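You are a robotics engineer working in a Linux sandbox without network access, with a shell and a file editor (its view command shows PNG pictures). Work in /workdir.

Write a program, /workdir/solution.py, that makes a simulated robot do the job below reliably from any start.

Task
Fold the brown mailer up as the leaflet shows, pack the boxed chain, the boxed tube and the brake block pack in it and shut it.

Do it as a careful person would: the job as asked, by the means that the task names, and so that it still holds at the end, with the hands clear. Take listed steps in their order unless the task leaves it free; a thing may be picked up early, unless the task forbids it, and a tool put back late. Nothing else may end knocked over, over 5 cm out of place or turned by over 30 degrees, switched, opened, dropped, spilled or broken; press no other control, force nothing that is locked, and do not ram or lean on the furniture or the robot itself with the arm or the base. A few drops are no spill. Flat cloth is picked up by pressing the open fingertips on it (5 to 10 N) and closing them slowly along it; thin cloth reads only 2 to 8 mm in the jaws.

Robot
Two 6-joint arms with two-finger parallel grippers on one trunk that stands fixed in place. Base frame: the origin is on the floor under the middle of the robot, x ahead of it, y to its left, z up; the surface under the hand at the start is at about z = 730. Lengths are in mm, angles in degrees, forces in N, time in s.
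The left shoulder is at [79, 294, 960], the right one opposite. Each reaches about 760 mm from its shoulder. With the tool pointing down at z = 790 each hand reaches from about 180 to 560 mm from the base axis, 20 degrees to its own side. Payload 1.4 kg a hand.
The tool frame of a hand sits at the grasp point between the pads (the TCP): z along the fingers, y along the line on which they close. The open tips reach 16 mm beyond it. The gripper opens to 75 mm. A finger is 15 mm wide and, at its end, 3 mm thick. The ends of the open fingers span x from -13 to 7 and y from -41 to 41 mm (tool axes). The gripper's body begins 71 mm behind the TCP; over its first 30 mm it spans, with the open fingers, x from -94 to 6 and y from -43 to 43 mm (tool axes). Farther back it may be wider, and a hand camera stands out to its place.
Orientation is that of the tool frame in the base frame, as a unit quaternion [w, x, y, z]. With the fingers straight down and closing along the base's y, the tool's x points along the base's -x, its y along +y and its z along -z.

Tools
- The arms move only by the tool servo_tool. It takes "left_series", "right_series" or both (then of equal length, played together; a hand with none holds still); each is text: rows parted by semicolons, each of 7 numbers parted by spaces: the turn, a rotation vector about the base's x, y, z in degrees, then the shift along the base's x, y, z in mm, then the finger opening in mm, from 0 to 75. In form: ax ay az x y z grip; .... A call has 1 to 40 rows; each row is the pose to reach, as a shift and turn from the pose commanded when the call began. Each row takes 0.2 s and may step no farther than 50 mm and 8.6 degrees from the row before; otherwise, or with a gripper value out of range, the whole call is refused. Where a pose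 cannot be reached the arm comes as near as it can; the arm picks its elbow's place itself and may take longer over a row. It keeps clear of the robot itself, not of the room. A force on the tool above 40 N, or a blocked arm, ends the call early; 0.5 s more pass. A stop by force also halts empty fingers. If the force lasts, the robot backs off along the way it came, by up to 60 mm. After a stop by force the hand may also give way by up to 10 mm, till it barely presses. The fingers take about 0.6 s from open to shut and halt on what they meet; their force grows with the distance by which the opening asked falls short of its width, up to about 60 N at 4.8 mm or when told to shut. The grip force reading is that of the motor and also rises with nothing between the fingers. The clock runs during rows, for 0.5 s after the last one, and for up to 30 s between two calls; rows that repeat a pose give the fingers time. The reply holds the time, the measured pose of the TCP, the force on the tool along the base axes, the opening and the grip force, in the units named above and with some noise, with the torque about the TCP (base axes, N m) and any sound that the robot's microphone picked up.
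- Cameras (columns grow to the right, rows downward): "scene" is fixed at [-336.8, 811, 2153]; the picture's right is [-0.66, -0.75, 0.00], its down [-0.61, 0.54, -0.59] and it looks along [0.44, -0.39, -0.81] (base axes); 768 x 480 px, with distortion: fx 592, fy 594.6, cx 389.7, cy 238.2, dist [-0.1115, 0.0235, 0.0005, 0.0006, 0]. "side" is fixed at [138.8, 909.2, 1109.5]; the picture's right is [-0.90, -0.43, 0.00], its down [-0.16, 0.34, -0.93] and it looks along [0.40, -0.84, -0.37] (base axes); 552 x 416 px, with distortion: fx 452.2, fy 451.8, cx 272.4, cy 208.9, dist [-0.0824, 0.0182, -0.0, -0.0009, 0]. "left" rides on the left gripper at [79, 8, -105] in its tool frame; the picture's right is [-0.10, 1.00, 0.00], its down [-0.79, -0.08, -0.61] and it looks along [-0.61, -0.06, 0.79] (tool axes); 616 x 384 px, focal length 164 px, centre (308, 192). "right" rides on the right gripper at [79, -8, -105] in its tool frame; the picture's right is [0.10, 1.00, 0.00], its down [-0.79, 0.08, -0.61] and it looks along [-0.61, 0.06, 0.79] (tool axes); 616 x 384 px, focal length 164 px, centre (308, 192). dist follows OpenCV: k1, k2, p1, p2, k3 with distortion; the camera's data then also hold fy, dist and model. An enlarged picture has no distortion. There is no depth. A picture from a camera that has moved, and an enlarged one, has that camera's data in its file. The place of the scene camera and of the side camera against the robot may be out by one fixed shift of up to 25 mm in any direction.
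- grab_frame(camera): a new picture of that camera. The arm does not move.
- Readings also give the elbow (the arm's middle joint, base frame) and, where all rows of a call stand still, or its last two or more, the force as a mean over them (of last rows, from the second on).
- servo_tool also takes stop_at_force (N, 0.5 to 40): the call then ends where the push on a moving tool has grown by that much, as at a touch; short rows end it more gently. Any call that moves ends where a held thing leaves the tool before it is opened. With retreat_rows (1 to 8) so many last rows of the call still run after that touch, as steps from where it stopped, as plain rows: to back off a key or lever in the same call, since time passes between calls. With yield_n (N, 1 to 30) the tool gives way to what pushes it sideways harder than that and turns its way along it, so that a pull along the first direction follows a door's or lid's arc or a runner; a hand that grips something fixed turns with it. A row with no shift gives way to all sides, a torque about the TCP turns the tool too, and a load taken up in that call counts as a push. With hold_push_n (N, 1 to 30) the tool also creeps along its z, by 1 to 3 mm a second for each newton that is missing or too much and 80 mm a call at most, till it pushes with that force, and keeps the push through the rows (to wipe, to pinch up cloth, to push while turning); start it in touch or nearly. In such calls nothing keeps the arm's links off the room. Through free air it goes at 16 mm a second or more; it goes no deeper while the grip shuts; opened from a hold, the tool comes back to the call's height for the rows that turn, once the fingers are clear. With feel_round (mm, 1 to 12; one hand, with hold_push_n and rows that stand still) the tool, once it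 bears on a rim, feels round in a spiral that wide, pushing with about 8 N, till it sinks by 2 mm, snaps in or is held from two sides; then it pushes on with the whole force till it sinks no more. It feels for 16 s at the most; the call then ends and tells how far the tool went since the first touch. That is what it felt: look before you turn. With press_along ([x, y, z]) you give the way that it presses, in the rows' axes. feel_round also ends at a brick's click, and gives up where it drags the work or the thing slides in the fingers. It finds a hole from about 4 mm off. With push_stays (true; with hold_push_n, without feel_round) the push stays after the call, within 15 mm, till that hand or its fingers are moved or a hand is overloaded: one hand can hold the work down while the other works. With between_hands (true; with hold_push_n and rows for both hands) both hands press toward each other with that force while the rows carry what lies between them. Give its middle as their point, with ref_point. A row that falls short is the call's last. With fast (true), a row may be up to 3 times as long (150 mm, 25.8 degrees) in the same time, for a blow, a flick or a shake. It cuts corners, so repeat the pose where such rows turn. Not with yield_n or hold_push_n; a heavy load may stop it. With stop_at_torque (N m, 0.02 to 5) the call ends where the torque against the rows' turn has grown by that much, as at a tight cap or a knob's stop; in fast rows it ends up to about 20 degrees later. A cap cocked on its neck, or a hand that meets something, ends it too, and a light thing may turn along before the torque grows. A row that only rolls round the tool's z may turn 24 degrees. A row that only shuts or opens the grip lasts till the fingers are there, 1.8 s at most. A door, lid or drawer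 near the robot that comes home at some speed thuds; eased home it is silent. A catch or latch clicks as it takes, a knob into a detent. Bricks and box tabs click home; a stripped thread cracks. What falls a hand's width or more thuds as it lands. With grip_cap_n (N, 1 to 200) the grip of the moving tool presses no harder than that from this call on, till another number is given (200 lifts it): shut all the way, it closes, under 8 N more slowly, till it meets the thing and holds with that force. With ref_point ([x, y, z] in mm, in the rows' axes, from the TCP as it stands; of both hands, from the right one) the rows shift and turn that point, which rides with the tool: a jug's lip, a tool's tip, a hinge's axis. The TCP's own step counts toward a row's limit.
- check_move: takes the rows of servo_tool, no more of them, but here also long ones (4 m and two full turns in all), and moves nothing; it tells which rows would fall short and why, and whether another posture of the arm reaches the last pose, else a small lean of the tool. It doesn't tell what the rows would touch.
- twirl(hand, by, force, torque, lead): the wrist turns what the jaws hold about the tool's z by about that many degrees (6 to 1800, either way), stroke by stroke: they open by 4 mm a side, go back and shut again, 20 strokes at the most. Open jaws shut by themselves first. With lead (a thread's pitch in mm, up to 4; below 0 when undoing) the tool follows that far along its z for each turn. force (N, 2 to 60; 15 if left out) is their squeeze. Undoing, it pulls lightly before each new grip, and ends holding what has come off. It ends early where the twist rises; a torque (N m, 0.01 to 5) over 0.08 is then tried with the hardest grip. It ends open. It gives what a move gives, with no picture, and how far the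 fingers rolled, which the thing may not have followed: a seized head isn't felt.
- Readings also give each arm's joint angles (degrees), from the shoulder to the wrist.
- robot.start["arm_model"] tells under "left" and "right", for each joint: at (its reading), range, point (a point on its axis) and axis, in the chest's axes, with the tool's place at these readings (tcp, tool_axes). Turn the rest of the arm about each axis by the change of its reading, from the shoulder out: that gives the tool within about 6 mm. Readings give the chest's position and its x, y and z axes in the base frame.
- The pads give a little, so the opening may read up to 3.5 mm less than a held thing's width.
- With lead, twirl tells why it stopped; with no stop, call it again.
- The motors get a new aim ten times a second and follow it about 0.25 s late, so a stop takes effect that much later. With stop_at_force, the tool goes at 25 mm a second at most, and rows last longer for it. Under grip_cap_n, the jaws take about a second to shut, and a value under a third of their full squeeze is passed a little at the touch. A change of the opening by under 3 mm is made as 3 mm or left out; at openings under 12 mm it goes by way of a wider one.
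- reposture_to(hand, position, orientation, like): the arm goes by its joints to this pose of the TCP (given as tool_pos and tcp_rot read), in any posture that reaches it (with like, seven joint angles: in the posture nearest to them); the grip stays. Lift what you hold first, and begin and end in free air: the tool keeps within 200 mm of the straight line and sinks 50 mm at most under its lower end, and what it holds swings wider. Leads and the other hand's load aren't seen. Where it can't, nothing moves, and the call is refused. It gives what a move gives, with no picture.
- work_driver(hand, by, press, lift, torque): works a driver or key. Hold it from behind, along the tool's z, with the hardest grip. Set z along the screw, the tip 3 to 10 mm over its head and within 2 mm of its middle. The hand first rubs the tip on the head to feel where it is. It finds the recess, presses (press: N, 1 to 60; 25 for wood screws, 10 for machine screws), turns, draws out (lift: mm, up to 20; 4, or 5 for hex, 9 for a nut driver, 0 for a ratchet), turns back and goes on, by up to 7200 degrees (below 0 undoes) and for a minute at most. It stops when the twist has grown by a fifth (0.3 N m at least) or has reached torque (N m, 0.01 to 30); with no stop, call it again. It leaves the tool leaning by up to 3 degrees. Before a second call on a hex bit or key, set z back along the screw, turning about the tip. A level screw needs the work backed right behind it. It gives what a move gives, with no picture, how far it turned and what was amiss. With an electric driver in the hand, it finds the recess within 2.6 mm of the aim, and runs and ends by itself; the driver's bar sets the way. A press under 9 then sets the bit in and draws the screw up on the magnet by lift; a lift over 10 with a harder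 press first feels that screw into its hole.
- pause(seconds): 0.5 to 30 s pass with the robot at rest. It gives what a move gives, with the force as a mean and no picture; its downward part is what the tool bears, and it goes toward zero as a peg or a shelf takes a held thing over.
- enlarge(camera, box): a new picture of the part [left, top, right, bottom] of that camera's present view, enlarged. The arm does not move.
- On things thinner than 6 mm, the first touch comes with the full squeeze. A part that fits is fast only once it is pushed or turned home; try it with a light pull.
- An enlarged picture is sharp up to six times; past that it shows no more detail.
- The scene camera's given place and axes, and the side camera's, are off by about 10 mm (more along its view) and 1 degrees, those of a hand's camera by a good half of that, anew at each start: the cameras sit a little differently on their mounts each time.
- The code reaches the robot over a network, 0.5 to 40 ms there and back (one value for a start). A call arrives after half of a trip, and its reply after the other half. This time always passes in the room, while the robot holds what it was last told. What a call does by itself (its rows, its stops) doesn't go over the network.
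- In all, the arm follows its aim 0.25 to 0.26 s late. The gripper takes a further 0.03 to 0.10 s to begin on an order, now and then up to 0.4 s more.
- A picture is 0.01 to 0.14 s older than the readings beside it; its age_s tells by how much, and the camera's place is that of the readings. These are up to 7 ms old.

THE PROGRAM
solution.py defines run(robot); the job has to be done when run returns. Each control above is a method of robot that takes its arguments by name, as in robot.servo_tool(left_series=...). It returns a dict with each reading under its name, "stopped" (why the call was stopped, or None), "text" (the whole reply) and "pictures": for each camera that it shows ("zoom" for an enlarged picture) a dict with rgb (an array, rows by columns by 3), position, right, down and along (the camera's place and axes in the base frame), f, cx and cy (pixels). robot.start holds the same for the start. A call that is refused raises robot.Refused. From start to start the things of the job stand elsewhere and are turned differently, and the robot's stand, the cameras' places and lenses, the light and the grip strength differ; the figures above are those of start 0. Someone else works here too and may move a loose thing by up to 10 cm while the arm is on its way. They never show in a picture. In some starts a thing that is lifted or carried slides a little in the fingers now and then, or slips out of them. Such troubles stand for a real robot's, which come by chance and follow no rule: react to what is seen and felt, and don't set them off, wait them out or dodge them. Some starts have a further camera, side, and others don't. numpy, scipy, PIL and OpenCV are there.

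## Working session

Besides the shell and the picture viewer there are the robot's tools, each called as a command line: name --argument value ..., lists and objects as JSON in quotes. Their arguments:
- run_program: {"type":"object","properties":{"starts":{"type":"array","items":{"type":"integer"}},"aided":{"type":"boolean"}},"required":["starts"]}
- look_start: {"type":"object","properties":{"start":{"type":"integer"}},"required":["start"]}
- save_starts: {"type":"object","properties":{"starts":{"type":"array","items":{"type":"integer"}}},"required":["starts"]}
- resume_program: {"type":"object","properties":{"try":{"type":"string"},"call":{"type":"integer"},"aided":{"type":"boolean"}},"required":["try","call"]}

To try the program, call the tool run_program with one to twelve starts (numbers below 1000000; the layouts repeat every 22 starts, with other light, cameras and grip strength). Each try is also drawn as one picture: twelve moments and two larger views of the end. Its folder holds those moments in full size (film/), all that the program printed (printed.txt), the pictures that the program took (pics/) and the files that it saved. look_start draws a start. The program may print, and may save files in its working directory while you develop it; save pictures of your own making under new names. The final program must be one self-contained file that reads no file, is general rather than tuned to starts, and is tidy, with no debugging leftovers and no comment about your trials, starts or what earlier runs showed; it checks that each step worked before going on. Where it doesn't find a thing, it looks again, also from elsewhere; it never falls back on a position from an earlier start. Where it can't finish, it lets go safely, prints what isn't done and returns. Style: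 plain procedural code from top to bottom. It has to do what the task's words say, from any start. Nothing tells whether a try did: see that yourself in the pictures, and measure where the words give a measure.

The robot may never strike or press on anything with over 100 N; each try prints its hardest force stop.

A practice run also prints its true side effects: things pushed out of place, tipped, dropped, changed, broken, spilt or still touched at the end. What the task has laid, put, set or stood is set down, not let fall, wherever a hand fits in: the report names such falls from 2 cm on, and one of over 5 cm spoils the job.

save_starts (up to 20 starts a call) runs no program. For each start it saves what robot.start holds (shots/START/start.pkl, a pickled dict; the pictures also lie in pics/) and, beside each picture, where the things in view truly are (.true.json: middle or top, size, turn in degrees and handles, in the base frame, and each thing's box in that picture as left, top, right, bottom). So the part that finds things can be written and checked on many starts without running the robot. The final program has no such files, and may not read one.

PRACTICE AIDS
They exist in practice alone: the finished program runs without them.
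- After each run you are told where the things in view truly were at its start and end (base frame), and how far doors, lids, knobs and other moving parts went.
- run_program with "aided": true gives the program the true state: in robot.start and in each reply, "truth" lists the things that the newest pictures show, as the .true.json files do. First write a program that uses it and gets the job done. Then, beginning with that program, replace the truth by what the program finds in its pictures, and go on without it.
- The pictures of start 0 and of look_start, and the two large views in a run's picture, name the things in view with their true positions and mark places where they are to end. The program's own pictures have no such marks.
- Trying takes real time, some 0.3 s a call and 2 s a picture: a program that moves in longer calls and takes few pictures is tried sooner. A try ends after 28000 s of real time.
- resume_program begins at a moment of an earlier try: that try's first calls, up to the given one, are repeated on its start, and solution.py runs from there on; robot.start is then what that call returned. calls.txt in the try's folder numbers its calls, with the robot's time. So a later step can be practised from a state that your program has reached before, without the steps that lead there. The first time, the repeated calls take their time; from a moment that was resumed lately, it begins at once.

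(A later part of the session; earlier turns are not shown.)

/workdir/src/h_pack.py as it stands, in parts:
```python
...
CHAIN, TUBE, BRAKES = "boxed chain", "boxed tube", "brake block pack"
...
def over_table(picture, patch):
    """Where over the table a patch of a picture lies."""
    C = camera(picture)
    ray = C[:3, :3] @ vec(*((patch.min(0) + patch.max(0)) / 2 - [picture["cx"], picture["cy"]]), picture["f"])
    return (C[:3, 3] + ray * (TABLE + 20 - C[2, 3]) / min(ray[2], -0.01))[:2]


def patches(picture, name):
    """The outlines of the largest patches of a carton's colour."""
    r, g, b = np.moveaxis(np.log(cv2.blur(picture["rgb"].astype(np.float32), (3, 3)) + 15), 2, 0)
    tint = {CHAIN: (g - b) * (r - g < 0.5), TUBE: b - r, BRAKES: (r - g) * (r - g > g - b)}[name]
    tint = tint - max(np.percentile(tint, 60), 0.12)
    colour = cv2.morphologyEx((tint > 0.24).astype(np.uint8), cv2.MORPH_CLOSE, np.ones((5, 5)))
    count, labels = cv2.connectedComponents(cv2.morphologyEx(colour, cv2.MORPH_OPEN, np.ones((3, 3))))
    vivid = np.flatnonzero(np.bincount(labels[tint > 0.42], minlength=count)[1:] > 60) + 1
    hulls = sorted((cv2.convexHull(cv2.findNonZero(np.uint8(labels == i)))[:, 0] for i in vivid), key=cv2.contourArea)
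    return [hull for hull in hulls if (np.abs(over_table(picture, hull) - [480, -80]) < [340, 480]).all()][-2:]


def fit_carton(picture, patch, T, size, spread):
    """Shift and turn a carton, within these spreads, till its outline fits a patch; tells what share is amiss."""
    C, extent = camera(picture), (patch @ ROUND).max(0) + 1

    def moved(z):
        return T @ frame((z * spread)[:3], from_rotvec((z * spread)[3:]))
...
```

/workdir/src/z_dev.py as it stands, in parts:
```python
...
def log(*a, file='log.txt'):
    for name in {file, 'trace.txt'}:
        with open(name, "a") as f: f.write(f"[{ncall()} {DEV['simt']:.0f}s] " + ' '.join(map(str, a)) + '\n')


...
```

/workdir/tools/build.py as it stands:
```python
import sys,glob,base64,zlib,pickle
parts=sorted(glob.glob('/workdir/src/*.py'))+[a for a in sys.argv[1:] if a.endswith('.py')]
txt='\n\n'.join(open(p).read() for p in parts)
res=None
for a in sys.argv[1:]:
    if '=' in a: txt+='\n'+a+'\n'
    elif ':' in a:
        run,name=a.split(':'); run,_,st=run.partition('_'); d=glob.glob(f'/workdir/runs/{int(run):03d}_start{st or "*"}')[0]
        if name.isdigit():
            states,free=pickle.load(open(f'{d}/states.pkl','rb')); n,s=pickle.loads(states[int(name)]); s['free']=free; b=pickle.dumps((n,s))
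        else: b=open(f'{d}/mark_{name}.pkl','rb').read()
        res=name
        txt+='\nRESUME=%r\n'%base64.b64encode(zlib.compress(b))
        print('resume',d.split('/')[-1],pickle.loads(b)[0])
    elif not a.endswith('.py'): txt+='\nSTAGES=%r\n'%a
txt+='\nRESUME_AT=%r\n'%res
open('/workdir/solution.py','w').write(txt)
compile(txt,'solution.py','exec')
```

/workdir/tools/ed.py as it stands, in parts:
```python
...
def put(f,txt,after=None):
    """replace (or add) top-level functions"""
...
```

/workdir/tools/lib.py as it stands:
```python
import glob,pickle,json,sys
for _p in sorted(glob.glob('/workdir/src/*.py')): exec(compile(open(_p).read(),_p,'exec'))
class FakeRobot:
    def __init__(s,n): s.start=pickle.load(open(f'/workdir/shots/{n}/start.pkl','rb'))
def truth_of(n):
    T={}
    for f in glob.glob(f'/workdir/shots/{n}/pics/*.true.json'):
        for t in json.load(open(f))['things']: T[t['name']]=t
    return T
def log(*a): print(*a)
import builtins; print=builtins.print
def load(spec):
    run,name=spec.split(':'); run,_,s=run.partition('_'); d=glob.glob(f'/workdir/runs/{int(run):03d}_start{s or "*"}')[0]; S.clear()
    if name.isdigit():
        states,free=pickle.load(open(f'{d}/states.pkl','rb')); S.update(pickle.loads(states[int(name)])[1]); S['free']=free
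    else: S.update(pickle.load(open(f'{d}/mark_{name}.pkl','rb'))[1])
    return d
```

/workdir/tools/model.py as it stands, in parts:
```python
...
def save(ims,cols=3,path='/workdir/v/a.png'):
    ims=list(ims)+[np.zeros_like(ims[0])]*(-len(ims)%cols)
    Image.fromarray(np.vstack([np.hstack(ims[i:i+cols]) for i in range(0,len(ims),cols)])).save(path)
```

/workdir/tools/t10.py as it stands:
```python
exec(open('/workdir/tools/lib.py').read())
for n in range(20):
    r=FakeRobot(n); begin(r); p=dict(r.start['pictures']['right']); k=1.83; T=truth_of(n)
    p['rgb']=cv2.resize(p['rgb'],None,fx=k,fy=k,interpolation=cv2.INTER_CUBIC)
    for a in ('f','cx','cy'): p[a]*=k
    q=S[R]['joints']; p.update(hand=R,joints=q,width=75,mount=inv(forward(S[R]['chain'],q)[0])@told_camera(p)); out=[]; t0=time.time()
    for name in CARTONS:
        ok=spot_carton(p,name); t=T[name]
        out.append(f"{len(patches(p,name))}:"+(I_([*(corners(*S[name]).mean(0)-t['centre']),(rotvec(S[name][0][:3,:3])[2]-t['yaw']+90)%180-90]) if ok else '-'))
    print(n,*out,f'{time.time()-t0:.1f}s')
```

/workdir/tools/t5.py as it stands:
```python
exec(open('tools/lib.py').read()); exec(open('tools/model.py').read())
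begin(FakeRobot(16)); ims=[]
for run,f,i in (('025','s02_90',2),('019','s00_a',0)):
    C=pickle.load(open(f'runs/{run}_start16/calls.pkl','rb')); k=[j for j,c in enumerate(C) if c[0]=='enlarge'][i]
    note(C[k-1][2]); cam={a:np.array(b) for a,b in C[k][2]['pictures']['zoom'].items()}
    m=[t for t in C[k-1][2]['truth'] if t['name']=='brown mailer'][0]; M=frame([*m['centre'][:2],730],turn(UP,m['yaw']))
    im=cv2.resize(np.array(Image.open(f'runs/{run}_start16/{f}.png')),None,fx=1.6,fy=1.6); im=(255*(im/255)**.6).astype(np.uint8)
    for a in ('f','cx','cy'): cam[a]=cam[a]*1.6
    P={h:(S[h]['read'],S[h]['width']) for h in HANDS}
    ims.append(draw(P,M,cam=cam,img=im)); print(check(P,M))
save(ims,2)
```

```bash
cd /workdir; cat src/i_lid.py src/z_dev.py; cat /tmp/t5.py; cat tools/g.sh
```

```text
# ---------------------------------------------------------------- shutting the lid with the left hand
FROM_SIDE = [(70, -20, 190, 0, 11, 90), (-70, -20, 190, 0, -11, -90), (0, -70, 130, 35)]
SHUTTING_PLACE = vec(426, 145, -113)


def lid_frame(angle):
    """On the lid's hinge: z leads along the lid, y out of its top."""
    return box_frame() @ frame([0, 59, 62.5], turn([1, 0, 0], angle))


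def by_wing(s, angle, tilt):
    """Holding a wing of the upright lid by its faces, from above and outside."""
    wing = lid_frame(0) @ frame([s * 87.4, 0, 71], turn(UP, -s * angle))
    return wing @ frame([s * 38, 0, 0], axes([-s * sin(tilt), 0, -cos(tilt)], [s, 0, 0]))


def tuck_frame(angle, u=0.0):
    return lid_frame(0) @ frame([u, 0, 114.3], turn([1, 0, 0], angle))


def by_tuck(angle):
    """Holding the upright lid's tuck flap by its faces."""
    return tuck_frame(angle) @ frame([0, 0, 32], axes(-UP, [1, 0, 0]))


def one_finger(point, lean, width, force):
    """A row with the front fingertip at a point, exerting a force; with a width below 0, the rear one."""
    T = frame(point, over(0, 0, 0, lean, 0, 90)[:3, :3]) @ frame([0, -width / 2, 0])
    return pushing(LEFT, T, force, [0, width / 2, 0]), abs(width)


def astride_tuck(angle, reach, lean, spare, force):
    """One fingertip on the tuck flap, pushing toward the lid's hinge, and the other behind the upright lid."""
    point = apply(tuck_frame(angle, 25), [0, HALF_CARD, reach])
    width = min((reach * sin(angle) + HALF_CARD * (1 - cos(angle))) / cos(lean) + spare, 75)
    return one_finger(point, lean, width, force * unit(apply(lid_frame(0), [25, 0, 0]) - point))


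def on_lid(angle, back, lean, width, force):
    """The rear fingertip on the lid, this far behind its front edge."""
    lid = lid_frame(angle)
    return one_finger(apply(lid, [15, HALF_CARD, 114.3 - back]), lean, -width, -force * lid[:3, 1])


def go_through(row, stages, steps, **options):
    rows = [row(*stage) for a, b in zip(stages, stages[1:]) for stage in [*np.linspace(a, b, steps + 1)[1:], b, b]]
    play(LEFT, rows, **options)


def turn_wing(side, top):
    name, s = side + " lid wing", SIGN[side]
    angles = np.linspace(max(fold(name), 28), top, 16)
    tilt = next((t for t in (68, 64, 60) if motors(LEFT, [by_wing(s, a, t) @ frame([0, 0, -25]) for a in angles])[1].min() > 4), 56)
    path = in_reach(LEFT, [by_wing(s, a, tilt) for a in angles])
    need(path, "the wing is out of reach")
    take(LEFT, path[0], 56 if fold(name) < 50 else 34, 34)
    move(LEFT, path, speed=50, rest=2)
    wait(12)
    move(LEFT, [by_wing(s, a, tilt) for a in np.linspace(angles[len(path) - 1], 93, 6)], rest=1)
    release(LEFT, 20, 40)
    expect(name, KEPT * (top - 10), 8)
    expect("lid", None, 4)


def turn_tuck():
    T = by_tuck(max(fold("tuck flap"), 12))
    travel(LEFT, T @ frame([0, -10, -34]), 110, 50)
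    place(LEFT, [T @ frame([0, -8, 0])])
    move(LEFT, [T], grip=20, rest=1)
    shut_on_card(LEFT)
    move(LEFT, in_reach(LEFT, [by_tuck(a) for a in np.linspace(max(fold("tuck flap"), 12), 76, 16)]), speed=50, rest=2)
    wait(8)
    move(LEFT, [by_tuck(a) for a in (64, 56, 47)], rest=1)
    release(LEFT, 24, 40)
    expect("tuck flap", 44, 6)
    expect("lid", None, 4)


def squeeze_tuck(top):
    stages = [(42, 44, 10, 20, 0), (80, 43, 8, 12, 3), (115, 42, 4, 4, 4), (top, 42, 0, 0, 4)]
    T, width = astride_tuck(*stages[0])
    travel(LEFT, frame(20 * UP) @ T, 200, width)
    place(LEFT, [T])
    go_through(astride_tuck, stages, 8)
    wait(12)
    go_through(astride_tuck, [stages[-1], (115, 42, 2, 6, 2), (60, 42, 2, 18, 0)], 5)
    expect("tuck flap", KEPT * top, 6)
    expect("lid", None, 4)


def bend_lid():
    stages = [(-4, 12, 2, 75, 0), (20, 14, 12, 75, 1.5), (45, 16, 20, 75, 2), (66, 18, 20, 75, 2)]
    travel(LEFT, on_lid(-5, -10, 2, 75, 0)[0], 200, 75)
    go_through(on_lid, stages[:1] + stages, 8, grip_cap_n=10)
    wait(8)
    go_through(on_lid, [stages[-1], (33, 16, 20, 75, 0)], 4)
    move(LEFT, [frame(80 * UP) @ aim(LEFT)])
    expect("lid", 30, 6)
    expect("tuck flap", None, 4)


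def tuck_in():
    """Lower the lid with one finger, while the other steers the tuck flap in behind the front wall."""
    now = min(fold("lid"), 48)
    stages = [(now - 5, 33, 10, 75, 0), (now, 34, 10, 75, 1), (50, 35, 19, 75, 3), (50, 35, 19, 40, 3), (60, 35, 29, 40, 3),
              (69, 35, 38, 40, 3), (71, 35, 24, 46, 3), (73, 35, 15, 62, 3), (80, 35, 5, 70, 3), (90, 35, 5, 70, 3),
              (90, 35, 5, 70, 9)]
    travel(LEFT, on_lid(now - 8, 0, 10, 75, 0)[0], 160, 75)
    place(LEFT, [on_lid(*stages[0])[0]])
    go_through(on_lid, stages[:6], 6, grip_cap_n=10)
    go_through(on_lid, stages[5:], 5)
    wait(10)
    move(LEFT, [frame(z * UP) @ pose(LEFT) for z in (0, 60)], speed=50, grip_cap_n=200)
    expect("lid", 88, 6)
    expect("tuck flap", 90, 4)


def crease_lid():
    look(LEFT, FROM_FRONT)
    bring_to(SHUTTING_PLACE, 16, FROM_FRONT, lift=0, opening=18)
    for side in HANDS:
        wing = side + " lid wing"
        for top in (152, 156, 160, 160):
            if fold(wing) < 87:
                bring_to(SHUTTING_PLACE, 24, FROM_FRONT, lift=0, opening=18)
                work_fold(wing, 87, lambda attempt: turn_wing(side, top), 1, FROM_SIDE)
        need(fold(wing) > 80, f"the {wing} springs back")
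    bring_to(SHUTTING_PLACE, 24, FROM_FRONT, lift=0, opening=18)
    need(work_fold("tuck flap", 34, lambda attempt: turn_tuck(), 3, FROM_SIDE), "the tuck flap does not bend")
    work_fold("tuck flap", 80, lambda attempt: squeeze_tuck(150 + 3 * attempt), 3, FROM_SIDE)


def shut_lid():
    need(work_fold("lid", 20, lambda attempt: bend_lid(), 3, FROM_SIDE), "the lid does not bend")
    need(work_fold("lid", 85, lambda attempt: tuck_in(), 3, FROM_SIDE), "the lid does not stay shut")


# ---------------------------------------------------------------- dev helpers
import pickle, time, traceback, sys, warnings
from PIL import Image
warnings.simplefilter('ignore')
np.set_printoptions(precision=1, suppress=True, linewidth=200)
DEV = dict(n=0, calls=[], truth={}, t0=time.time(), simt=0, base=0, said={}, merits=[], k=0, states={})
L, R = HANDS
ab = lambda k: ''.join(w[0] for w in k.split()).upper() if k != 'lid' else 'LID'
I_ = lambda a: ','.join(str(round(x)) for x in a)
ncall = lambda: DEV['base'] + len(DEV['calls'])


def log(*a, file='log.txt'):
    for name in {file, 'trace.txt'}:
        with open(name, "a") as f: f.write(f"[{ncall()} {DEV['simt']:.0f}s] " + ' '.join(map(str, a)) + '\n')


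def print(*a): log('PRINT', *a)


def remember():
    DEV['states'][ncall()] = pickle.dumps((ncall(), {k: v for k, v in S.items() if k not in ('robot', 'free')}))


def where():
    names = [f.name for f in traceback.extract_stack() if f.filename.endswith('solution.py')]
    return '>'.join([n for n in names if n not in ('run', 'main', 'call', 'where', 'play', 'move', '<lambda>', 'work_fold', 'fit_mailer', 'wrapped', '<genexpr>')][-2:])


def st(t, h=L, file='log.txt'):
    M = box_frame(); T = inv(M) @ pose(h); now = angles().split(); old = DEV['said']; key = lambda a: a.split('=')[0] if '=' in a else 'M'
    new = [a for a in now if old.get(key(a)) != a]; old.update({key(a): a for a in now})
    log(t, h[0], '@' + I_(T[:3, 3]), 'z' + I_(np.degrees(np.arcsin(T[:2, 2]))), 'F' + I_(S[h]['force'] @ M[:3, :3]), f"w{S[h]['width']} g{S[h]['squeeze']:.0f}", *new, file=file)


class Spy:
    def __init__(self, robot):
        self.r = robot; self.start = robot.start; self.Refused = robot.Refused
        self.keep("start", {}, robot.start); DEV['calls'].clear()
        DEV['cams'] = dict(robot.start.get('pictures', {}))
    def keep(self, name, kw, r):
        for t in r.get("truth", []): DEV["truth"][t["name"].replace("brown mailer ", "")] = dict(t, call=len(DEV['calls']) + 1)
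        DEV['simt'] = r.get('time', DEV['simt'])
        DEV['last'] = r
        DEV["calls"].append((name, kw, {k: v for k, v in r.items() if k not in ("pictures", "text")}))
        if r.get('stopped'): log('STOPPED', where(), r['stopped'])
        for k in r:
            if not (k.startswith(('left_', 'right_', 'chest')) or 'joints allow' in k or k in ('stopped', 'text', 'time', 'truth', 'pictures', 'taken', 'arm_model', 'stops so far') or k.startswith('stopped in')) and name not in ('check_move', 'enlarge', 'start', 'grab_frame'): log('NOTE', k, r[k])
    def __getattr__(self, name):
        def call(**kw):
            remember()
            r = getattr(self.r, name)(**kw); self.keep(name, kw, r)
            if name in ('servo_tool', 'pause'):
                DEV['hand'] = R if 'right_series' in kw else L if 'left_series' in kw else DEV.get('hand', L)
                c = S['clicks']; note(r); S['clicks'] = c; st(where(), DEV['hand'], 'trace.txt')
            return r
        return call


def dev_proj(p, X):
    d = np.array(X) - p['position']
    x = d @ p['right'] / (d @ p['along']); y = d @ p['down'] / (d @ p['along'])
    k = p.get('dist', [0] * 5); r2 = x * x + y * y; s = 1 + k[0] * r2 + k[1] * r2 * r2
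    return np.array([p['cx'] + p['f'] * x * s, p['cy'] + p.get('fy', p['f']) * y * s]), d @ p['along']


def snap(name, X=(0, 0, 40), half=150, cam='side'):
    if cam not in DEV['cams']:
        DEV['cams'][cam] = S['robot'].grab_frame(camera=cam)['pictures'][cam]
    p = DEV['cams'][cam]; c, d = dev_proj(p, apply(box_frame(), X)); H, W = p['rgb'].shape[:2]
    h = min(half * p['f'] / d, H / 2 - 1); w = h * W / H
    c = np.clip(c, [w, h], [W - w, H - h])
    z = S['robot'].enlarge(camera=cam, box=[int(c[0] - w), int(c[1] - h), int(c[0] + w), int(c[1] + h)])
    Image.fromarray(z['pictures']['zoom']['rgb']).save(f"s{DEV['n']:02d}_{name}.png"); DEV['n'] += 1


def true_box():
    m = DEV['truth']['brown mailer']
    return frame([m['centre'][0], m['centre'][1], TABLE], turn(UP, m['yaw']))


def angles():
    n = len(DEV['calls']); m = DEV['truth'].get('brown mailer')
    if not m: return ''
    return f"M{m['centre'][0]:.0f},{m['centre'][1]:.0f},{m['yaw']:.0f}{',t%d' % m['tilt'] if m.get('tilt') else ''}{'' if m['call']>=n else '?'} " + ' '.join(f"{ab(k)}={t['now']:.0f}" for k, t in sorted(DEV['truth'].items()) if 'now' in t and t['call'] >= n and (abs(t['now']) > 1.5 or ab(k) in DEV['said']))


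def dev_merit(p, im, x, w, m, inner=merit):
    v = inner(p, im, x, w, m); DEV['merits'].append(f'{m.sum():.0f}/{len(m)}:{v:.2f}'); return v
merit = dev_merit


def dev_fit(p, *a, inner=fit_mailer):
    x0, d0 = S['x'].copy(), S['doubt'].copy(); DEV['merits'].clear(); ok = inner(p, *a); T = DEV['truth']; n = len(DEV['calls'])
    if not p.get('kept'):
        p['kept'] = 1; q = dict(p, rgb=cv2.imencode('.png', p['rgb'])[1])
        pickle.dump(dict(p=q, x=x0, doubt=d0, truth=T, chain=S[p['hand']]['chain'], call=n, args=a), open(f"look{ncall():04d}.pkl", 'wb'))
    m = T.get('brown mailer'); err = S['x'][30:33] - ([*m['centre'][:2], m['yaw']] if m else 0); err[2] = (err[2] + 180) % 360 - 180
    changed = [f"{ab(k)}={fold(k):.0f}" for k, v in zip(FOLDS, DEV.get('folds', np.zeros(16))) if abs(fold(k) - v) > 1.5]; DEV['folds'] = S['x'][33:49].copy()
    bad = [f"!{ab(k)}{fold(k):.0f}/{T[k]['now']:.0f}" for k in FOLDS if k in T and T[k]['call'] >= n - 1 and abs(T[k]['now'] - fold(k)) > 5]
    log('fit', where().replace('>dev_fit', ''), p['hand'][0], 'ok' if ok else 'FAILED', *DEV['merits'], ('err' if m else 'at') + I_(err), *changed, *bad)
    return ok
fit_mailer = dev_fit


def mark(name):
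    log('MARK', name, 'real', round(time.time() - DEV['t0']), angles())
    pickle.dump((ncall(), {k: v for k, v in S.items() if k != 'robot'}), open(f'mark_{name}.pkl', 'wb'))


def resume(robot):
    import base64, zlib
    n, state = pickle.loads(zlib.decompress(base64.b64decode(RESUME)))
    S.clear(); S.update(state); S['robot'] = robot; DEV['base'] = n; c = S['clicks']; note(robot.start); S['clicks'] = c


def overlay(picture, x=None):
    x = S['x'] if x is None else x
    im = picture['rgb'].astype(np.float32); im = np.clip(im * 150 / np.median(im[:200, :, 0]), 0, 255).astype(np.uint8)
    C = camera(picture, x); X = line_points(x, LINE_ENDS); hid = hidden(X.mean(1), C[:3, 3], panel_frames(x))
    for p in project(picture, C, X)[~hid]:
        if abs(p).max() > 3000: continue
        a, b = p[0] * .75 + p[1] * .25, p[0] * .25 + p[1] * .75
        cv2.line(im, tuple((a * 16).round().astype(int).tolist()), tuple((b * 16).round().astype(int).tolist()), (0, 255, 255), 1, cv2.LINE_AA, 4)
    return im


def main(robot):
    resume(robot) if RESUME_AT else begin(robot)
    for name in STAGES.split(','):
        globals()[name](); mark(name)
        if name == 'survey':
            log('edge', S['edge'], S['x'][:15], S['x'][15:30]); Image.fromarray(np.clip(S['free'][::-1, ::-1] * 3, 0, 255).astype(np.uint8)).save('map.png')


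def run(robot):
    spy = Spy(robot)
    try:
        main(spy)
    except Exception:
        log('FAIL ' + ' | '.join(l.strip() for l in traceback.format_exc().splitlines()[5:] if not set(l) <= set(' ~^') and 'File' not in l)[-400:])
    finally:
        pickle.dump(DEV['calls'], open('calls.pkl', 'wb'))
        remember(); pickle.dump((DEV['states'], S.get('free')), open('states.pkl', 'wb'))
        log('real time', round(time.time() - DEV['t0']))


def handsnap(hand, name, box=(231, 125, 385, 221)):
    Image.fromarray(photo(hand, list(box))['rgb'][::-1, ::-1]).save(f"s{DEV['n']:02d}_{name}.png"); DEV['n'] += 1


def dev_spot(p, name, inner=spot_carton):
    ok = inner(p, name); t = DEV['truth'].get(name); n = len(DEV['calls'])
    if 'robot' in S and hasattr(S['robot'], 'keep'):
        if not p.get('kept'):
            p['kept'] = 1; pickle.dump(dict(p=dict(p, rgb=cv2.imencode('.png', p['rgb'])[1]), x=S['x'], doubt=S['doubt'], truth=DEV['truth'], chain=S[R]['chain'], call=n), open(f"look{ncall():04d}.pkl", 'wb'))
        txt = ''
        if ok:
            T = S[name][0]; txt = ('in' + I_(in_mailer(name).mean(0)[:2]) if inside(name) else 'at' + I_(T[:3, 3])) + (' SIDE' if S[name][1][2] > S[name][1][1] else '')
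            if t and t['call'] >= n - 1:
                txt += ' err' + I_(corners(*S[name]).mean(0) - t['centre']) + f",{(rotvec(T[:3, :3])[2] - t['yaw'] + 90) % 180 - 90:.0f}"
                if inside(name): txt += ' true' + I_(apply(inv(true_box()), t['centre'])[:2])
        log('spot', name.split()[-1], txt if ok else 'FAILED')
    return ok
spot_carton = dev_spot
exec(open('/workdir/tools/lib.py').read())
ims=[]
for n in (0,3,6,7,8,10,14,15,16,17,18,19):
    r=FakeRobot(n); begin(r); p=dict(r.start['pictures']['right']); k=1.83; T=truth_of(n)
    p['rgb']=cv2.resize(p['rgb'],None,fx=k,fy=k,interpolation=cv2.INTER_CUBIC)
    for a in ('f','cx','cy'): p[a]*=k
    q=S[R]['joints']; p.update(hand=R,joints=q,width=75,mount=inv(forward(S[R]['chain'],q)[0])@told_camera(p)); im=p['rgb'].copy()
    for name in CARTONS:
        for h in patches(p,name): cv2.polylines(im,[h],True,(0,255,0),1)
        if spot_carton(p,name): cv2.polylines(im,[cv2.convexHull(project(p,camera(p),corners(*S[name])).round().astype(np.int32))],True,(255,0,255),1)
    c=project(p,camera(p),T['boxed chain']['centre']).astype(int); ims.append(cv2.getRectSubPix(im,(280,220),(float(c[0]),float(c[1]))))
Image.fromarray(np.vstack([np.hstack(ims[i:i+4]) for i in (0,4,8)])).save('/workdir/v/a.png')
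ims2=[]
for fn in ('s00_held','s01_held','s02_held','s03_packed'):
    p['rgb']=np.array(Image.open(f'/workdir/runs/064_start0/{fn}.png')); im=p['rgb'].copy(); over_table=lambda *a:vec(480,0)
    for name in CARTONS:
        for h in patches(p,name): cv2.polylines(im,[h],True,(0,255,0),3)
    ims2.append(cv2.resize(im,(280,220),interpolation=cv2.INTER_AREA))
Image.fromarray(np.vstack([np.hstack(ims[i:i+4]) for i in (4,8)]+[np.hstack(ims2)])).save('/workdir/v/a.png')
#!/bin/bash
# g.sh RUN[_start] [-a]: log without good fits; montage of snaps
r=${1%%_*}; s=${1#*_}; [ "$s" = "$1" ] && s='*'
for d in /workdir/runs/$(printf %03d $r)_start$s; do echo "== ${d##*/}"
if [ "$2" = -a ]; then grep -v "fit calibrate.* ok" $d/log.txt; else grep -v "fit .* ok\|left the tool\|\] edge" $d/log.txt; fi | sed 's/ fit//; s/globals()\[name\](); mark(name) | //; s/; the commanded pose is now the measured one//' | cut -c1-${W:-170}
ls $d/s[0-9][0-9]_*.png >/dev/null 2>&1 && python3 /workdir/tools/mont.py /workdir/v/a.png ${C:-3} ${P:-450} $d/s[0-9][0-9]_*.png; done; true
```

```bash
cd /workdir; cat src/d_see.py; cat tools/ed.py
```

```text
# ---------------------------------------------------------------- seeing with the hands' cameras
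WIDE = [98, 0, 518, 262]
APEX = vec(6.0, 2.0, 0.0)


def told_camera(picture):
    R = np.column_stack([picture["right"], picture["down"], picture["along"]])
    return frame(picture["position"], Rotation.from_matrix(R).as_matrix())


def photo(hand, box=WIDE):
    picture = dict(S["robot"].enlarge(camera=hand, box=box)["pictures"]["zoom"])
    q = S[hand]["joints"]
    picture.update(hand=hand, joints=q, width=S[hand]["width"],
                   mount=inv(forward(S[hand]["chain"], q)[0]) @ told_camera(picture))
    return picture


def mount(picture, x):
    error = x[PART[picture["hand"]]]
    return frame(error[6:9]) @ picture["mount"] @ frame(0, from_rotvec(error[9:12]))


def camera(picture, x=None):
    x = S["x"] if x is None else x
    slack = x[PART["play"]]
    return real(picture["hand"], picture["joints"], x) @ frame(slack[:3], from_rotvec(slack[3:])) @ mount(picture, x)


def project(picture, C, points):
    local = apply(inv(C), points)
    ray = local[..., :2] / np.maximum(local[..., 2:], 1.0)
    k = picture.get("dist", [0, 0])
    r2 = np.minimum((ray ** 2).sum(-1, keepdims=True), 1.5)
    focal = vec(picture["f"], picture.get("fy", picture["f"]))
    return ray * (1 + k[0] * r2 + k[1] * r2 ** 2) * focal + [picture["cx"] - 0.5, picture["cy"] - 0.5]


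def sample(image, pixels):
    grid = pixels.astype(np.float32).reshape(-1, pixels.shape[-2], 2)
    values = cv2.remap(image, grid[..., 0], grid[..., 1], cv2.INTER_LINEAR, borderValue=[np.nan] * 4)
    return values.reshape(pixels.shape[:-1] + image.shape[2:])


def root(doubt):
    """Columns that span the doubt, each one standard deviation long."""
    size, ways = np.linalg.eigh(doubt)
    return ways[:, size > 1e-6] * np.sqrt(size[size > 1e-6])


def see_fingertips(hand):
    """Learn how the camera sits on its mount from where the open fingers' ends show."""
    picture = photo(hand, [231, 125, 385, 221])
    red, _, blue = cv2.split(cv2.GaussianBlur(picture["rgb"].astype(np.float32), (0, 0), 0.8))
    grey = cv2.blur(red - blue, (3, 3)) < 0.62 * np.median((red - blue)[:200])
    dark = (grey & (red < (np.percentile(red[-60:], 10) + np.median(red[:200])) / 2)).astype(np.uint8)
    labels = cv2.connectedComponents(cv2.morphologyEx(dark, cv2.MORPH_OPEN, np.ones((7, 7))))[1]
    tips = np.array([(APEX + [0, picture["width"] / 2, 0]) * [1, s, 1] for s in (-1, 1)])
    expected = project(picture, mount(picture, S["x"]), tips)
    across = unit(expected[1] - expected[0])
    seen = []
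    for corner in (labels[-50:, :110], labels[-50:, -110:]):
        if not corner.any():
            return False
        pixels = np.argwhere(labels == np.bincount(corner[corner > 0]).argmax())[:, ::-1]
        height = pixels @ [across[1], -across[0]]
        end = pixels[height > height.max() - 5].mean(0)
        seen.append(end + 2.5 * vec(across[1], -across[0]))
    L = root(S["doubt"])
    fit = least_squares(lambda z: np.r_[(project(picture, mount(picture, S["x"] + L @ z), tips) - seen).ravel(), z],
                        np.zeros(L.shape[1]))
    if fit.cost > 12:
        return False
    S.update(x=S["x"] + L @ fit.x, doubt=L @ np.linalg.inv(fit.jac.T @ fit.jac) @ L.T)
    return True


def brown_parts(picture):
    """Where a picture shows card or wood."""
    r, g, b = np.moveaxis(cv2.blur(np.log(picture["rgb"].astype(np.float32) + 4), (3, 3)), 2, 0)
    brown = (r - b > 0.2) & (r - b < 1.15) & (r - g > 0.02) & (r - g < 0.55)
    if brown.any():
        brown &= (g > np.median(g[brown]) - 0.95) & (g - b > 0.55 * np.percentile((g - b)[brown], 75))
    return brown | (r > 5.53) & (g - b > 0.08) & (g - b < 0.5)


def finger_shadow(picture, x):
    """Where the hand's own fingers stand in its picture."""
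    covered = np.zeros(picture["rgb"].shape[:2], np.uint8)
    for s in (-1, 1):
        corners = [(px, s * (picture["width"] / 2 + py), pz) for pz, back, thick in ((2, -8, 5), (-45, -47, 17))
                   for px in (7, back) for py in (-1.5, thick)]
        pixels = project(picture, mount(picture, x), np.array(corners))
        cv2.fillConvexPoly(covered, cv2.convexHull(pixels.round().astype(np.int32)), 1)
    return covered > 0


def card_image(picture):
    """Brightness and redness, as logarithms; blank where a wide patch is neither card nor wood."""
    logs = np.log(picture["rgb"].astype(np.float32) + 4)
    foreign = cv2.morphologyEx((~brown_parts(picture)).astype(np.uint8), cv2.MORPH_OPEN, np.ones((9, 9)))
    image = np.dstack([logs[..., 1], 3 * cv2.blur(logs[..., 0] - logs[..., 1], (3, 3))])
    image[(cv2.dilate(foreign, np.ones((7, 7))) > 0) | finger_shadow(picture, S["x"])] = np.nan
    return image


def line_points(x, flat):
    F = np.array(list(panel_frames(x).values()))[LINE_PANEL]
    return np.einsum("nij,n...j->n...i", F[:, :3, :3], flat) + F[:, None, :3, 3]


def line_middles(picture, x):
    return project(picture, camera(picture, x), line_points(x, LINE_ENDS).mean(1))


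def card_sides(x, eye):
    """For the lines on the mailer's outline, as the eye sees it, the side on which the card lies; 0 for the rest."""
    ends, frames = line_points(x, LINE_ENDS) - eye, panel_frames(x)
    aside = np.cross(ends[:, 1], ends[:, 0])
    aside *= 6 / np.linalg.norm(aside, axis=1, keepdims=True)
    return sum(s * hidden(eye + 9 * (ends.mean(1) + s * aside), eye, frames) for s in (1, -1))


def line_peaks(picture, image, x, reach, wanted):
    """For each line in view, the likeliest places across it (pixels from where x has it) and how clear they are."""
    C, middle = camera(picture, x), LINE_ENDS.mean(1, keepdims=True)
    points = line_points(x, np.concatenate([LINE_ENDS, middle, middle + LINE_OUT[:, None]], 1))
    pixels = project(picture, C, points)
    along = pixels[:, 1] - pixels[:, 0]
    length = np.linalg.norm(along, axis=1)
    normal = along[:, ::-1] * [1, -1] / np.maximum(length, 1e-6)[:, None]
    depth = apply(inv(C), points[:, 2])[:, 2]
    bent = np.abs(np.r_[0, x[PART["folds"]]])[LINE_PANEL] > 25
    band = (LINE_KIND == SLOT) | (LINE_KIND == CREASE) & ~bent
    scale = np.where(band, np.abs(((pixels[:, 3] - pixels[:, 2]) * normal).sum(1)), picture["f"] / np.maximum(depth, 1))
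    covered = hidden(points[:, :2].reshape(-1, 3), C[:3, 3], panel_frames(x)).reshape(-1, 2).any(1)
    double = band & (np.abs(middle[:, 0, 0]) > 150)
    use = np.flatnonzero(wanted & ~covered & ~double & (depth > 40) & (scale > 0.3) & (length > 2)
                         & ~np.isnan(sample(image, pixels[:, :3])).any((1, 2)))
    if not len(use):
        return None
    band, scale = band[use], scale[use]
    step = np.where(band, 0.6 * scale, 0.6)
    offsets = step[:, None] * np.arange(-reach - 10, reach + 11)
    grid = (pixels[use, 0, None, None] + np.linspace(0, 1, 16)[:, None, None] * along[use, None, None]
            + offsets[:, None, :, None] * normal[use, None, None])
    profile = sample(image, grid).mean(1)
    ridge = gaussian_filter1d(profile[..., 0] - np.nanmean(profile[..., 0], 1, keepdims=True), 3.5, 1, order=2, truncate=3.5)
    edge = np.linalg.norm(gaussian_filter1d(profile, 1.3, 1, order=1, truncate=3), axis=-1)
    side = card_sides(x, C[:3, 3])[use, None]
    redder = side * gaussian_filter1d(profile[..., 1], 6, 1, order=1, truncate=2)
    edge *= np.where(side == 0, 1, np.nan_to_num(redder / 0.002, nan=1).clip(0.01, 1))
    response = np.nan_to_num(np.where(band[:, None], ridge / 0.0012, edge / 0.012))
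    response[LINE_KIND[use] == SLOT] /= 4
    before, here, after = response[:, :-2], response[:, 1:-1], response[:, 2:]
    peaks = np.where((here > before) & (here >= after) & (here > 0) & (before * after != 0), here, 0)
    places = offsets[:, 1:-1] + step[:, None] * 0.5 * (before - after) / np.minimum(before - 2 * here + after, -1e-6)
    best = np.argsort(-peaks, 1)[:, :6]
    clear = np.take_along_axis(peaks, best, 1) ** 3
    noise = np.hypot(0.4, scale * np.where((LINE_KIND[use] == CREASE) & ~band, 1.3, 0.45))
    return use, normal[use], np.take_along_axis(places, best, 1).clip(-999, 999), clear / (1 + clear), noise


def best_match(A, z0, places, clear, noise, tries, blur):
    """The parameters that put the most lines on peaks; lines move by A per unit of the parameters."""
    z = z0 + np.random.default_rng(0).normal(size=(tries, len(z0))) * np.linspace(0, 1.3, tries)[:, None]
    sway = np.linalg.norm(A, axis=1)
    for share in [*np.geomspace(blur, 0.02, 12), 0, 0, 0]:
        spread = np.hypot(noise, share * sway)
        miss = places - ((z - z0) @ A.T)[..., None]
        like = clear * np.exp(-0.5 * (miss / spread[:, None]) ** 2)
        total = like.sum(-1) + 1e-12
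        weight = total / (total + 0.1) / spread ** 2
        goal = (like * places).sum(-1) / total + A @ z0
        normal = A.T * weight[:, None] @ A + np.eye(len(z0))
        z = np.linalg.solve(normal, ((weight * goal) @ A)[..., None])[..., 0]
    best = np.argmax(np.log(total + 0.1).sum(1) - 0.5 * (z ** 2).sum(1))
    return z[best], normal[best], total[best] / (total[best] + 0.1)


def line_sway(picture, x, L):
    """How far each line's middle moves in the picture for each column of L."""
    now = line_middles(picture, x)
    return np.stack([(line_middles(picture, x + 0.01 * column) - now) / 0.01 for column in L.T], -1)


def fit_lines(picture, image, x, doubt, wanted):
    """The estimates and their doubt, brought into line with a picture, and how well each line in view matched."""
    L = root(doubt)
    z = np.zeros(L.shape[1])
    for reach, tries, blur in ((55, 120, 0.4), (20, 1, 0.1), (8, 1, 0.03)):
        found = line_peaks(picture, image, x + L @ z, reach, wanted)
        if found is None:
            return x, doubt, np.zeros(1)
        use, normal, places, clear, noise = found
        A = np.einsum("nik,ni->nk", line_sway(picture, x + L @ z, L)[use], normal)
        z, sure, matched = best_match(A, z, places, clear, noise, tries, blur)
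    return x + L @ z, L @ np.linalg.inv(sure) @ L.T, matched


def outline_scores(picture, image, x, wanted, shifts, yaw, gap):
    """For each shift of the mailer, how plainly each piece of its outline parts the redder card from the wood."""
    C = camera(picture, x)
    sides = card_sides(x, C[:3, 3]) * (LINE_ENDS[:, 0, 2] > 0) * wanted
    ends = apply(box_frame(x) @ frame(0, turn(UP, yaw)) @ inv(box_frame(x)), line_points(x, LINE_ENDS)[sides != 0])
    pixels = project(picture, C, ends + np.reshape(shifts, (-1, 1, 1, 3)))
    scale = gap * sides[sides != 0] / np.linalg.norm(ends[:, 1] - ends[:, 0], axis=1)
    inward = (pixels[:, :, 1] - pixels[:, :, 0])[..., ::-1] * [1, -1] * scale[:, None]
    red = cv2.blur(np.nan_to_num(image[..., 1], nan=1e4), (5, 5))
    red[red > 9] = np.nan
    return np.tanh((sample(red, pixels.mean(2) + inward) - sample(red, pixels.mean(2) - inward)) / 0.05)


def search_mailer(picture, image, wanted, reach, swing):
    """Estimates and doubt that put the mailer's outline where the picture best shows it, within these bounds."""
    steps = np.arange(-reach, reach + 1, 12.0)
    shifts = np.array([(a, b, 0) for a in steps for b in steps if np.hypot(a, b) < reach + 8])
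    yaws = np.arange(-swing, swing + 1, 5.0)
    scores = np.array([np.nansum(outline_scores(picture, image, S["x"], wanted, shifts, yaw, 13) - 0.3, 1) for yaw in yaws])
    i, j = np.unravel_index(scores.argmax(), scores.shape)
    found, doubt = S["x"].copy(), S["doubt"].copy()
    found[PART["box"]] += [*shifts[j, :2], yaws[i]]
    ahead = apply(inv(camera(picture)), line_points(found, LINE_ENDS).mean(1))
    use = ahead[:, 2] > 0.5 * np.linalg.norm(ahead, axis=1)
    x = S["x"]
    if S[picture["hand"]]["seen"] or not S[other(picture["hand"])]["seen"]:
        x = found
        doubt[PART["box"], PART["box"]] += np.diag([60.0, 60.0, 15.0]) ** 2
    L = root(doubt)
    goal = line_middles(picture, found)
    fit = least_squares(lambda z: np.r_[(line_middles(picture, x + L @ z) - goal)[use].ravel() / 70, z],
                        np.zeros(L.shape[1]), max_nfev=4)
    return x + L @ fit.x, L @ np.linalg.inv(fit.jac.T @ fit.jac) @ L.T


def merit(picture, image, x, wanted, matched):
    """Above 0 where enough lines match, and the outline runs between card and wood."""
    outline = outline_scores(picture, image, x, wanted, np.zeros(3), 0, 7)
    return min(matched.sum() / (len(matched) + 6) - 0.45, (np.nansum(outline) + 2) / (np.isfinite(outline).sum() + 3) - 0.5)


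def fit_mailer(picture, wanted=True, reach=108, swing=30):
    """Bring the estimates into line with a picture, searching wider if need be; tells whether they fit."""
    expect("play", 0, [0.8, 0.8, 0.6, 0.25, 0.25, 0.2])
    image, fits = card_image(picture), []
    for wide in (False, True):
        start = search_mailer(picture, image, wanted, reach, swing) if wide else (S["x"], S["doubt"])
        x, doubt, matched = fit_lines(picture, image, *start, wanted)
        fits.append((merit(picture, image, x, wanted, matched) - 0.05 * wide, x, doubt))
        if fits[0][0] > 0.17 and S[picture["hand"]]["seen"]:
            break
    best, x, doubt = max(fits, key=lambda fit: fit[0])
    if best > 0:
        S.update(x=x, doubt=doubt)
        S[picture["hand"]]["seen"] = True
    return best > 0


def lines_of(names):
    """Which lines lie on these panels or on those that hang on them."""
    family = set(names)
    for name, (parent, *_) in PANELS.items():
        if parent in family:
            family.add(name)
    return np.array([name in family for name in PANELS])[LINE_PANEL]


def scan_fold(picture, name, low, high):
    """Try a fold at every angle between these, and expect it at the one that the picture bears out best."""
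    image, x, wanted = card_image(picture), S["x"].copy(), lines_of([name])
    angles, scores = np.arange(low, high + 1, 2.0), []
    for angle in angles:
        x[PART["folds"].start + FOLDS.index(name)] = angle
        found = line_peaks(picture, image, x, 8, wanted)
        places, clear, noise = found[2:] if found else (np.zeros((0, 1)), 0, np.zeros(0))
        scores.append(((clear * np.exp(-0.5 * (places / (noise[:, None] + 1)) ** 2)).max(1) - 0.3).sum())
    expect(name, angles[np.argmax(scores - 0.01 * np.abs(angles - fold(name)))], 3)
import re
def sub(f,a,b,n=1):
    p='/workdir/src/'+f+'.py'; s=open(p).read(); assert s.count(a)>=1,(f,a); assert n!=1 or s.count(a)==1,('many',a); open(p,'w').write(s.replace(a,b))
def put(f,txt,after=None):
    """replace (or add) top-level functions"""
    p='/workdir/src/'+f+'.py'; s=open(p).read().rstrip('\n')+'\n\n\n'
    for body in re.split(r'\n\n\n(?=def )',txt.strip('\n')):
        name=re.match(r'def (\w+)',body)[1]; m=re.search(rf'^def {name}\(.*?\n\n\n',s,re.S|re.M)
        if m: s=s[:m.start()]+body+'\n\n\n'+s[m.end():]
        elif after: m=re.search(rf'^def {after}\(.*?\n\n\n',s,re.S|re.M); s=s[:m.end()]+body+'\n\n\n'+s[m.end():]
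        else: s+=body+'\n\n\n'
        after=name
    open(p,'w').write(s.rstrip('\n')+'\n')
def drop(f,*names):
    p='/workdir/src/'+f+'.py'; s=open(p).read().rstrip('\n')+'\n\n\n'
    for name in names:
        s,n=re.subn(rf'^def {name}\(.*?\n\n\n','',s,count=1,flags=re.S|re.M); assert n,name
    open(p,'w').write(s.rstrip('\n')+'\n')
```

```bash
cd /workdir; cat > /tmp/t6.py <<'E'
import numpy as np,cv2
from PIL import Image
rows=[]
for fn in ('s01_held','s03_packed'):
    rgb=np.array(Image.open(f'/workdir/runs/064_start0/{fn}.png'))
    r,g,b=np.moveaxis(np.log(cv2.blur(rgb.astype(np.float32),(3,3))+15),2,0)
    ims=[rgb]
    for t in ((g-b)*(r-g<0.5),(r-g)*(r-g>g-b)):
        t=t-max(np.percentile(t,60),0.12)
        ims.append(cv2.applyColorMap(np.clip(t*200,0,255).astype(np.uint8),cv2.COLORMAP_JET)[...,::-1])
    rows.append(np.hstack([cv2.resize(i,(400,260),interpolation=cv2.INTER_AREA) for i in ims]))
Image.fromarray(np.vstack(rows)).save('/workdir/v/a.png')
E
python3 /tmp/t6.py
```

```text
(no output)
```

View /workdir/v/a.png

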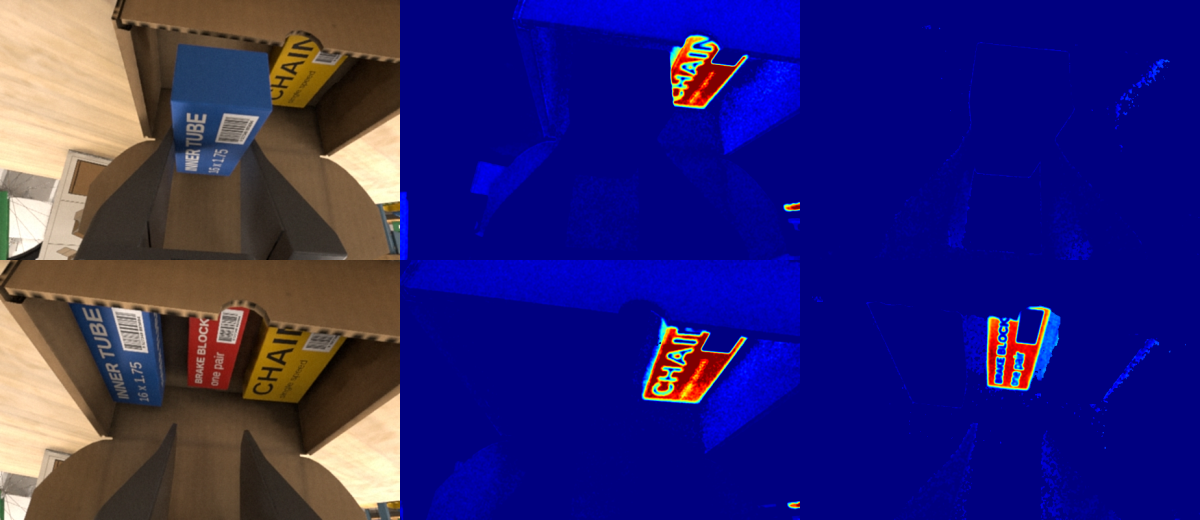

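```bash
cd /workdir; cat > /tmp/e.py <<'E'
exec(open('/workdir/tools/ed.py').read())
put('h_pack','''
def patches(picture, name):
    """The outlines of the largest patches of a carton's colour."""
    r, g, b = np.moveaxis(np.log(cv2.blur(picture["rgb"].astype(np.float32), (3, 3)) + 15), 2, 0)
    tint = {CHAIN: (g - b) * (r - g < 0.5), TUBE: b - r, BRAKES: (r - g) * (r - g > g - b)}[name]
    tint = tint - max(np.percentile(tint, 60), 0.12)

    def solid(mask):
        closed = cv2.morphologyEx(np.uint8(mask), cv2.MORPH_CLOSE, np.ones((5, 5)))
        return cv2.morphologyEx(closed, cv2.MORPH_OPEN, np.ones((3, 3)))

    count, labels = cv2.connectedComponents(solid(tint > 0.24))
    vivid = np.flatnonzero(np.bincount(labels[tint > 0.42], minlength=count)[1:] > 60) + 1
    cores = [solid((labels == i) & (tint > 0.33 * np.percentile(tint[labels == i], 90))) for i in vivid]
    hulls = sorted((cv2.convexHull(cv2.findNonZero(core))[:, 0] for core in cores if core.any()), key=cv2.contourArea)
    return [hull for hull in hulls if (np.abs(over_table(picture, hull) - [480, -80]) < [340, 480]).all()][-2:]
''')
E
python3 /tmp/e.py; python3 tools/build.py survey,crease_front,crease_sides,to_work_place,stand_walls,join_walls,pack,crease_lid,shut_lid; python3 /tmp/t5.py; python3 tools/t10.py 2>&1 | tail -25
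```

```text
0 1:-4,3,0,-2 1:-9,2,0,-6 1:0,6,0,-3 1.2s
1 0:- 1:- 0:- 0.4s
2 1:9,15,0,2 1:11,15,0,-1 1:5,11,0,2 1.3s
3 1:15,-8,0,-2 1:10,-5,0,-3 1:18,-13,0,2 1.2s
4 0:- 0:- 0:- 0.3s
5 1:- 0:- 1:13,0,0,1 0.9s
6 1:8,-5,0,5 2:12,-10,0,6 1:5,2,0,4 1.3s
7 1:-11,7,0,-1 1:-10,9,0,-2 1:-14,6,0,-2 1.5s
8 1:6,1,0,3 1:2,-2,0,4 1:5,5,0,2 1.2s
9 1:15,24,0,2 1:12,26,0,0 0:- 0.9s
10 1:- 1:-20,15,0,3 1:- 1.0s
11 1:-1,11,0,1 1:0,12,0,1 1:-1,12,0,0 1.2s
12 1:- 0:- 1:- 0.6s
13 0:- 1:-15,10,0,-36 0:- 0.8s
14 1:-6,-2,0,1 1:-8,-4,0,2 1:-6,1,0,0 1.3s
15 1:11,-7,0,-1 1:12,-7,0,0 1:12,-6,0,-1 1.1s
16 1:2,12,0,-1 1:2,12,0,-13 1:3,11,0,0 1.1s
17 1:-2,6,0,1 1:1,10,0,-5 1:-7,0,0,-2 1.3s
18 1:23,-15,0,-2 1:25,-15,0,-2 1:21,-20,0,-3 1.4s
19 1:-4,-2,0,4 1:16,-7,6,19 1:-5,5,0,5 1.2s
```

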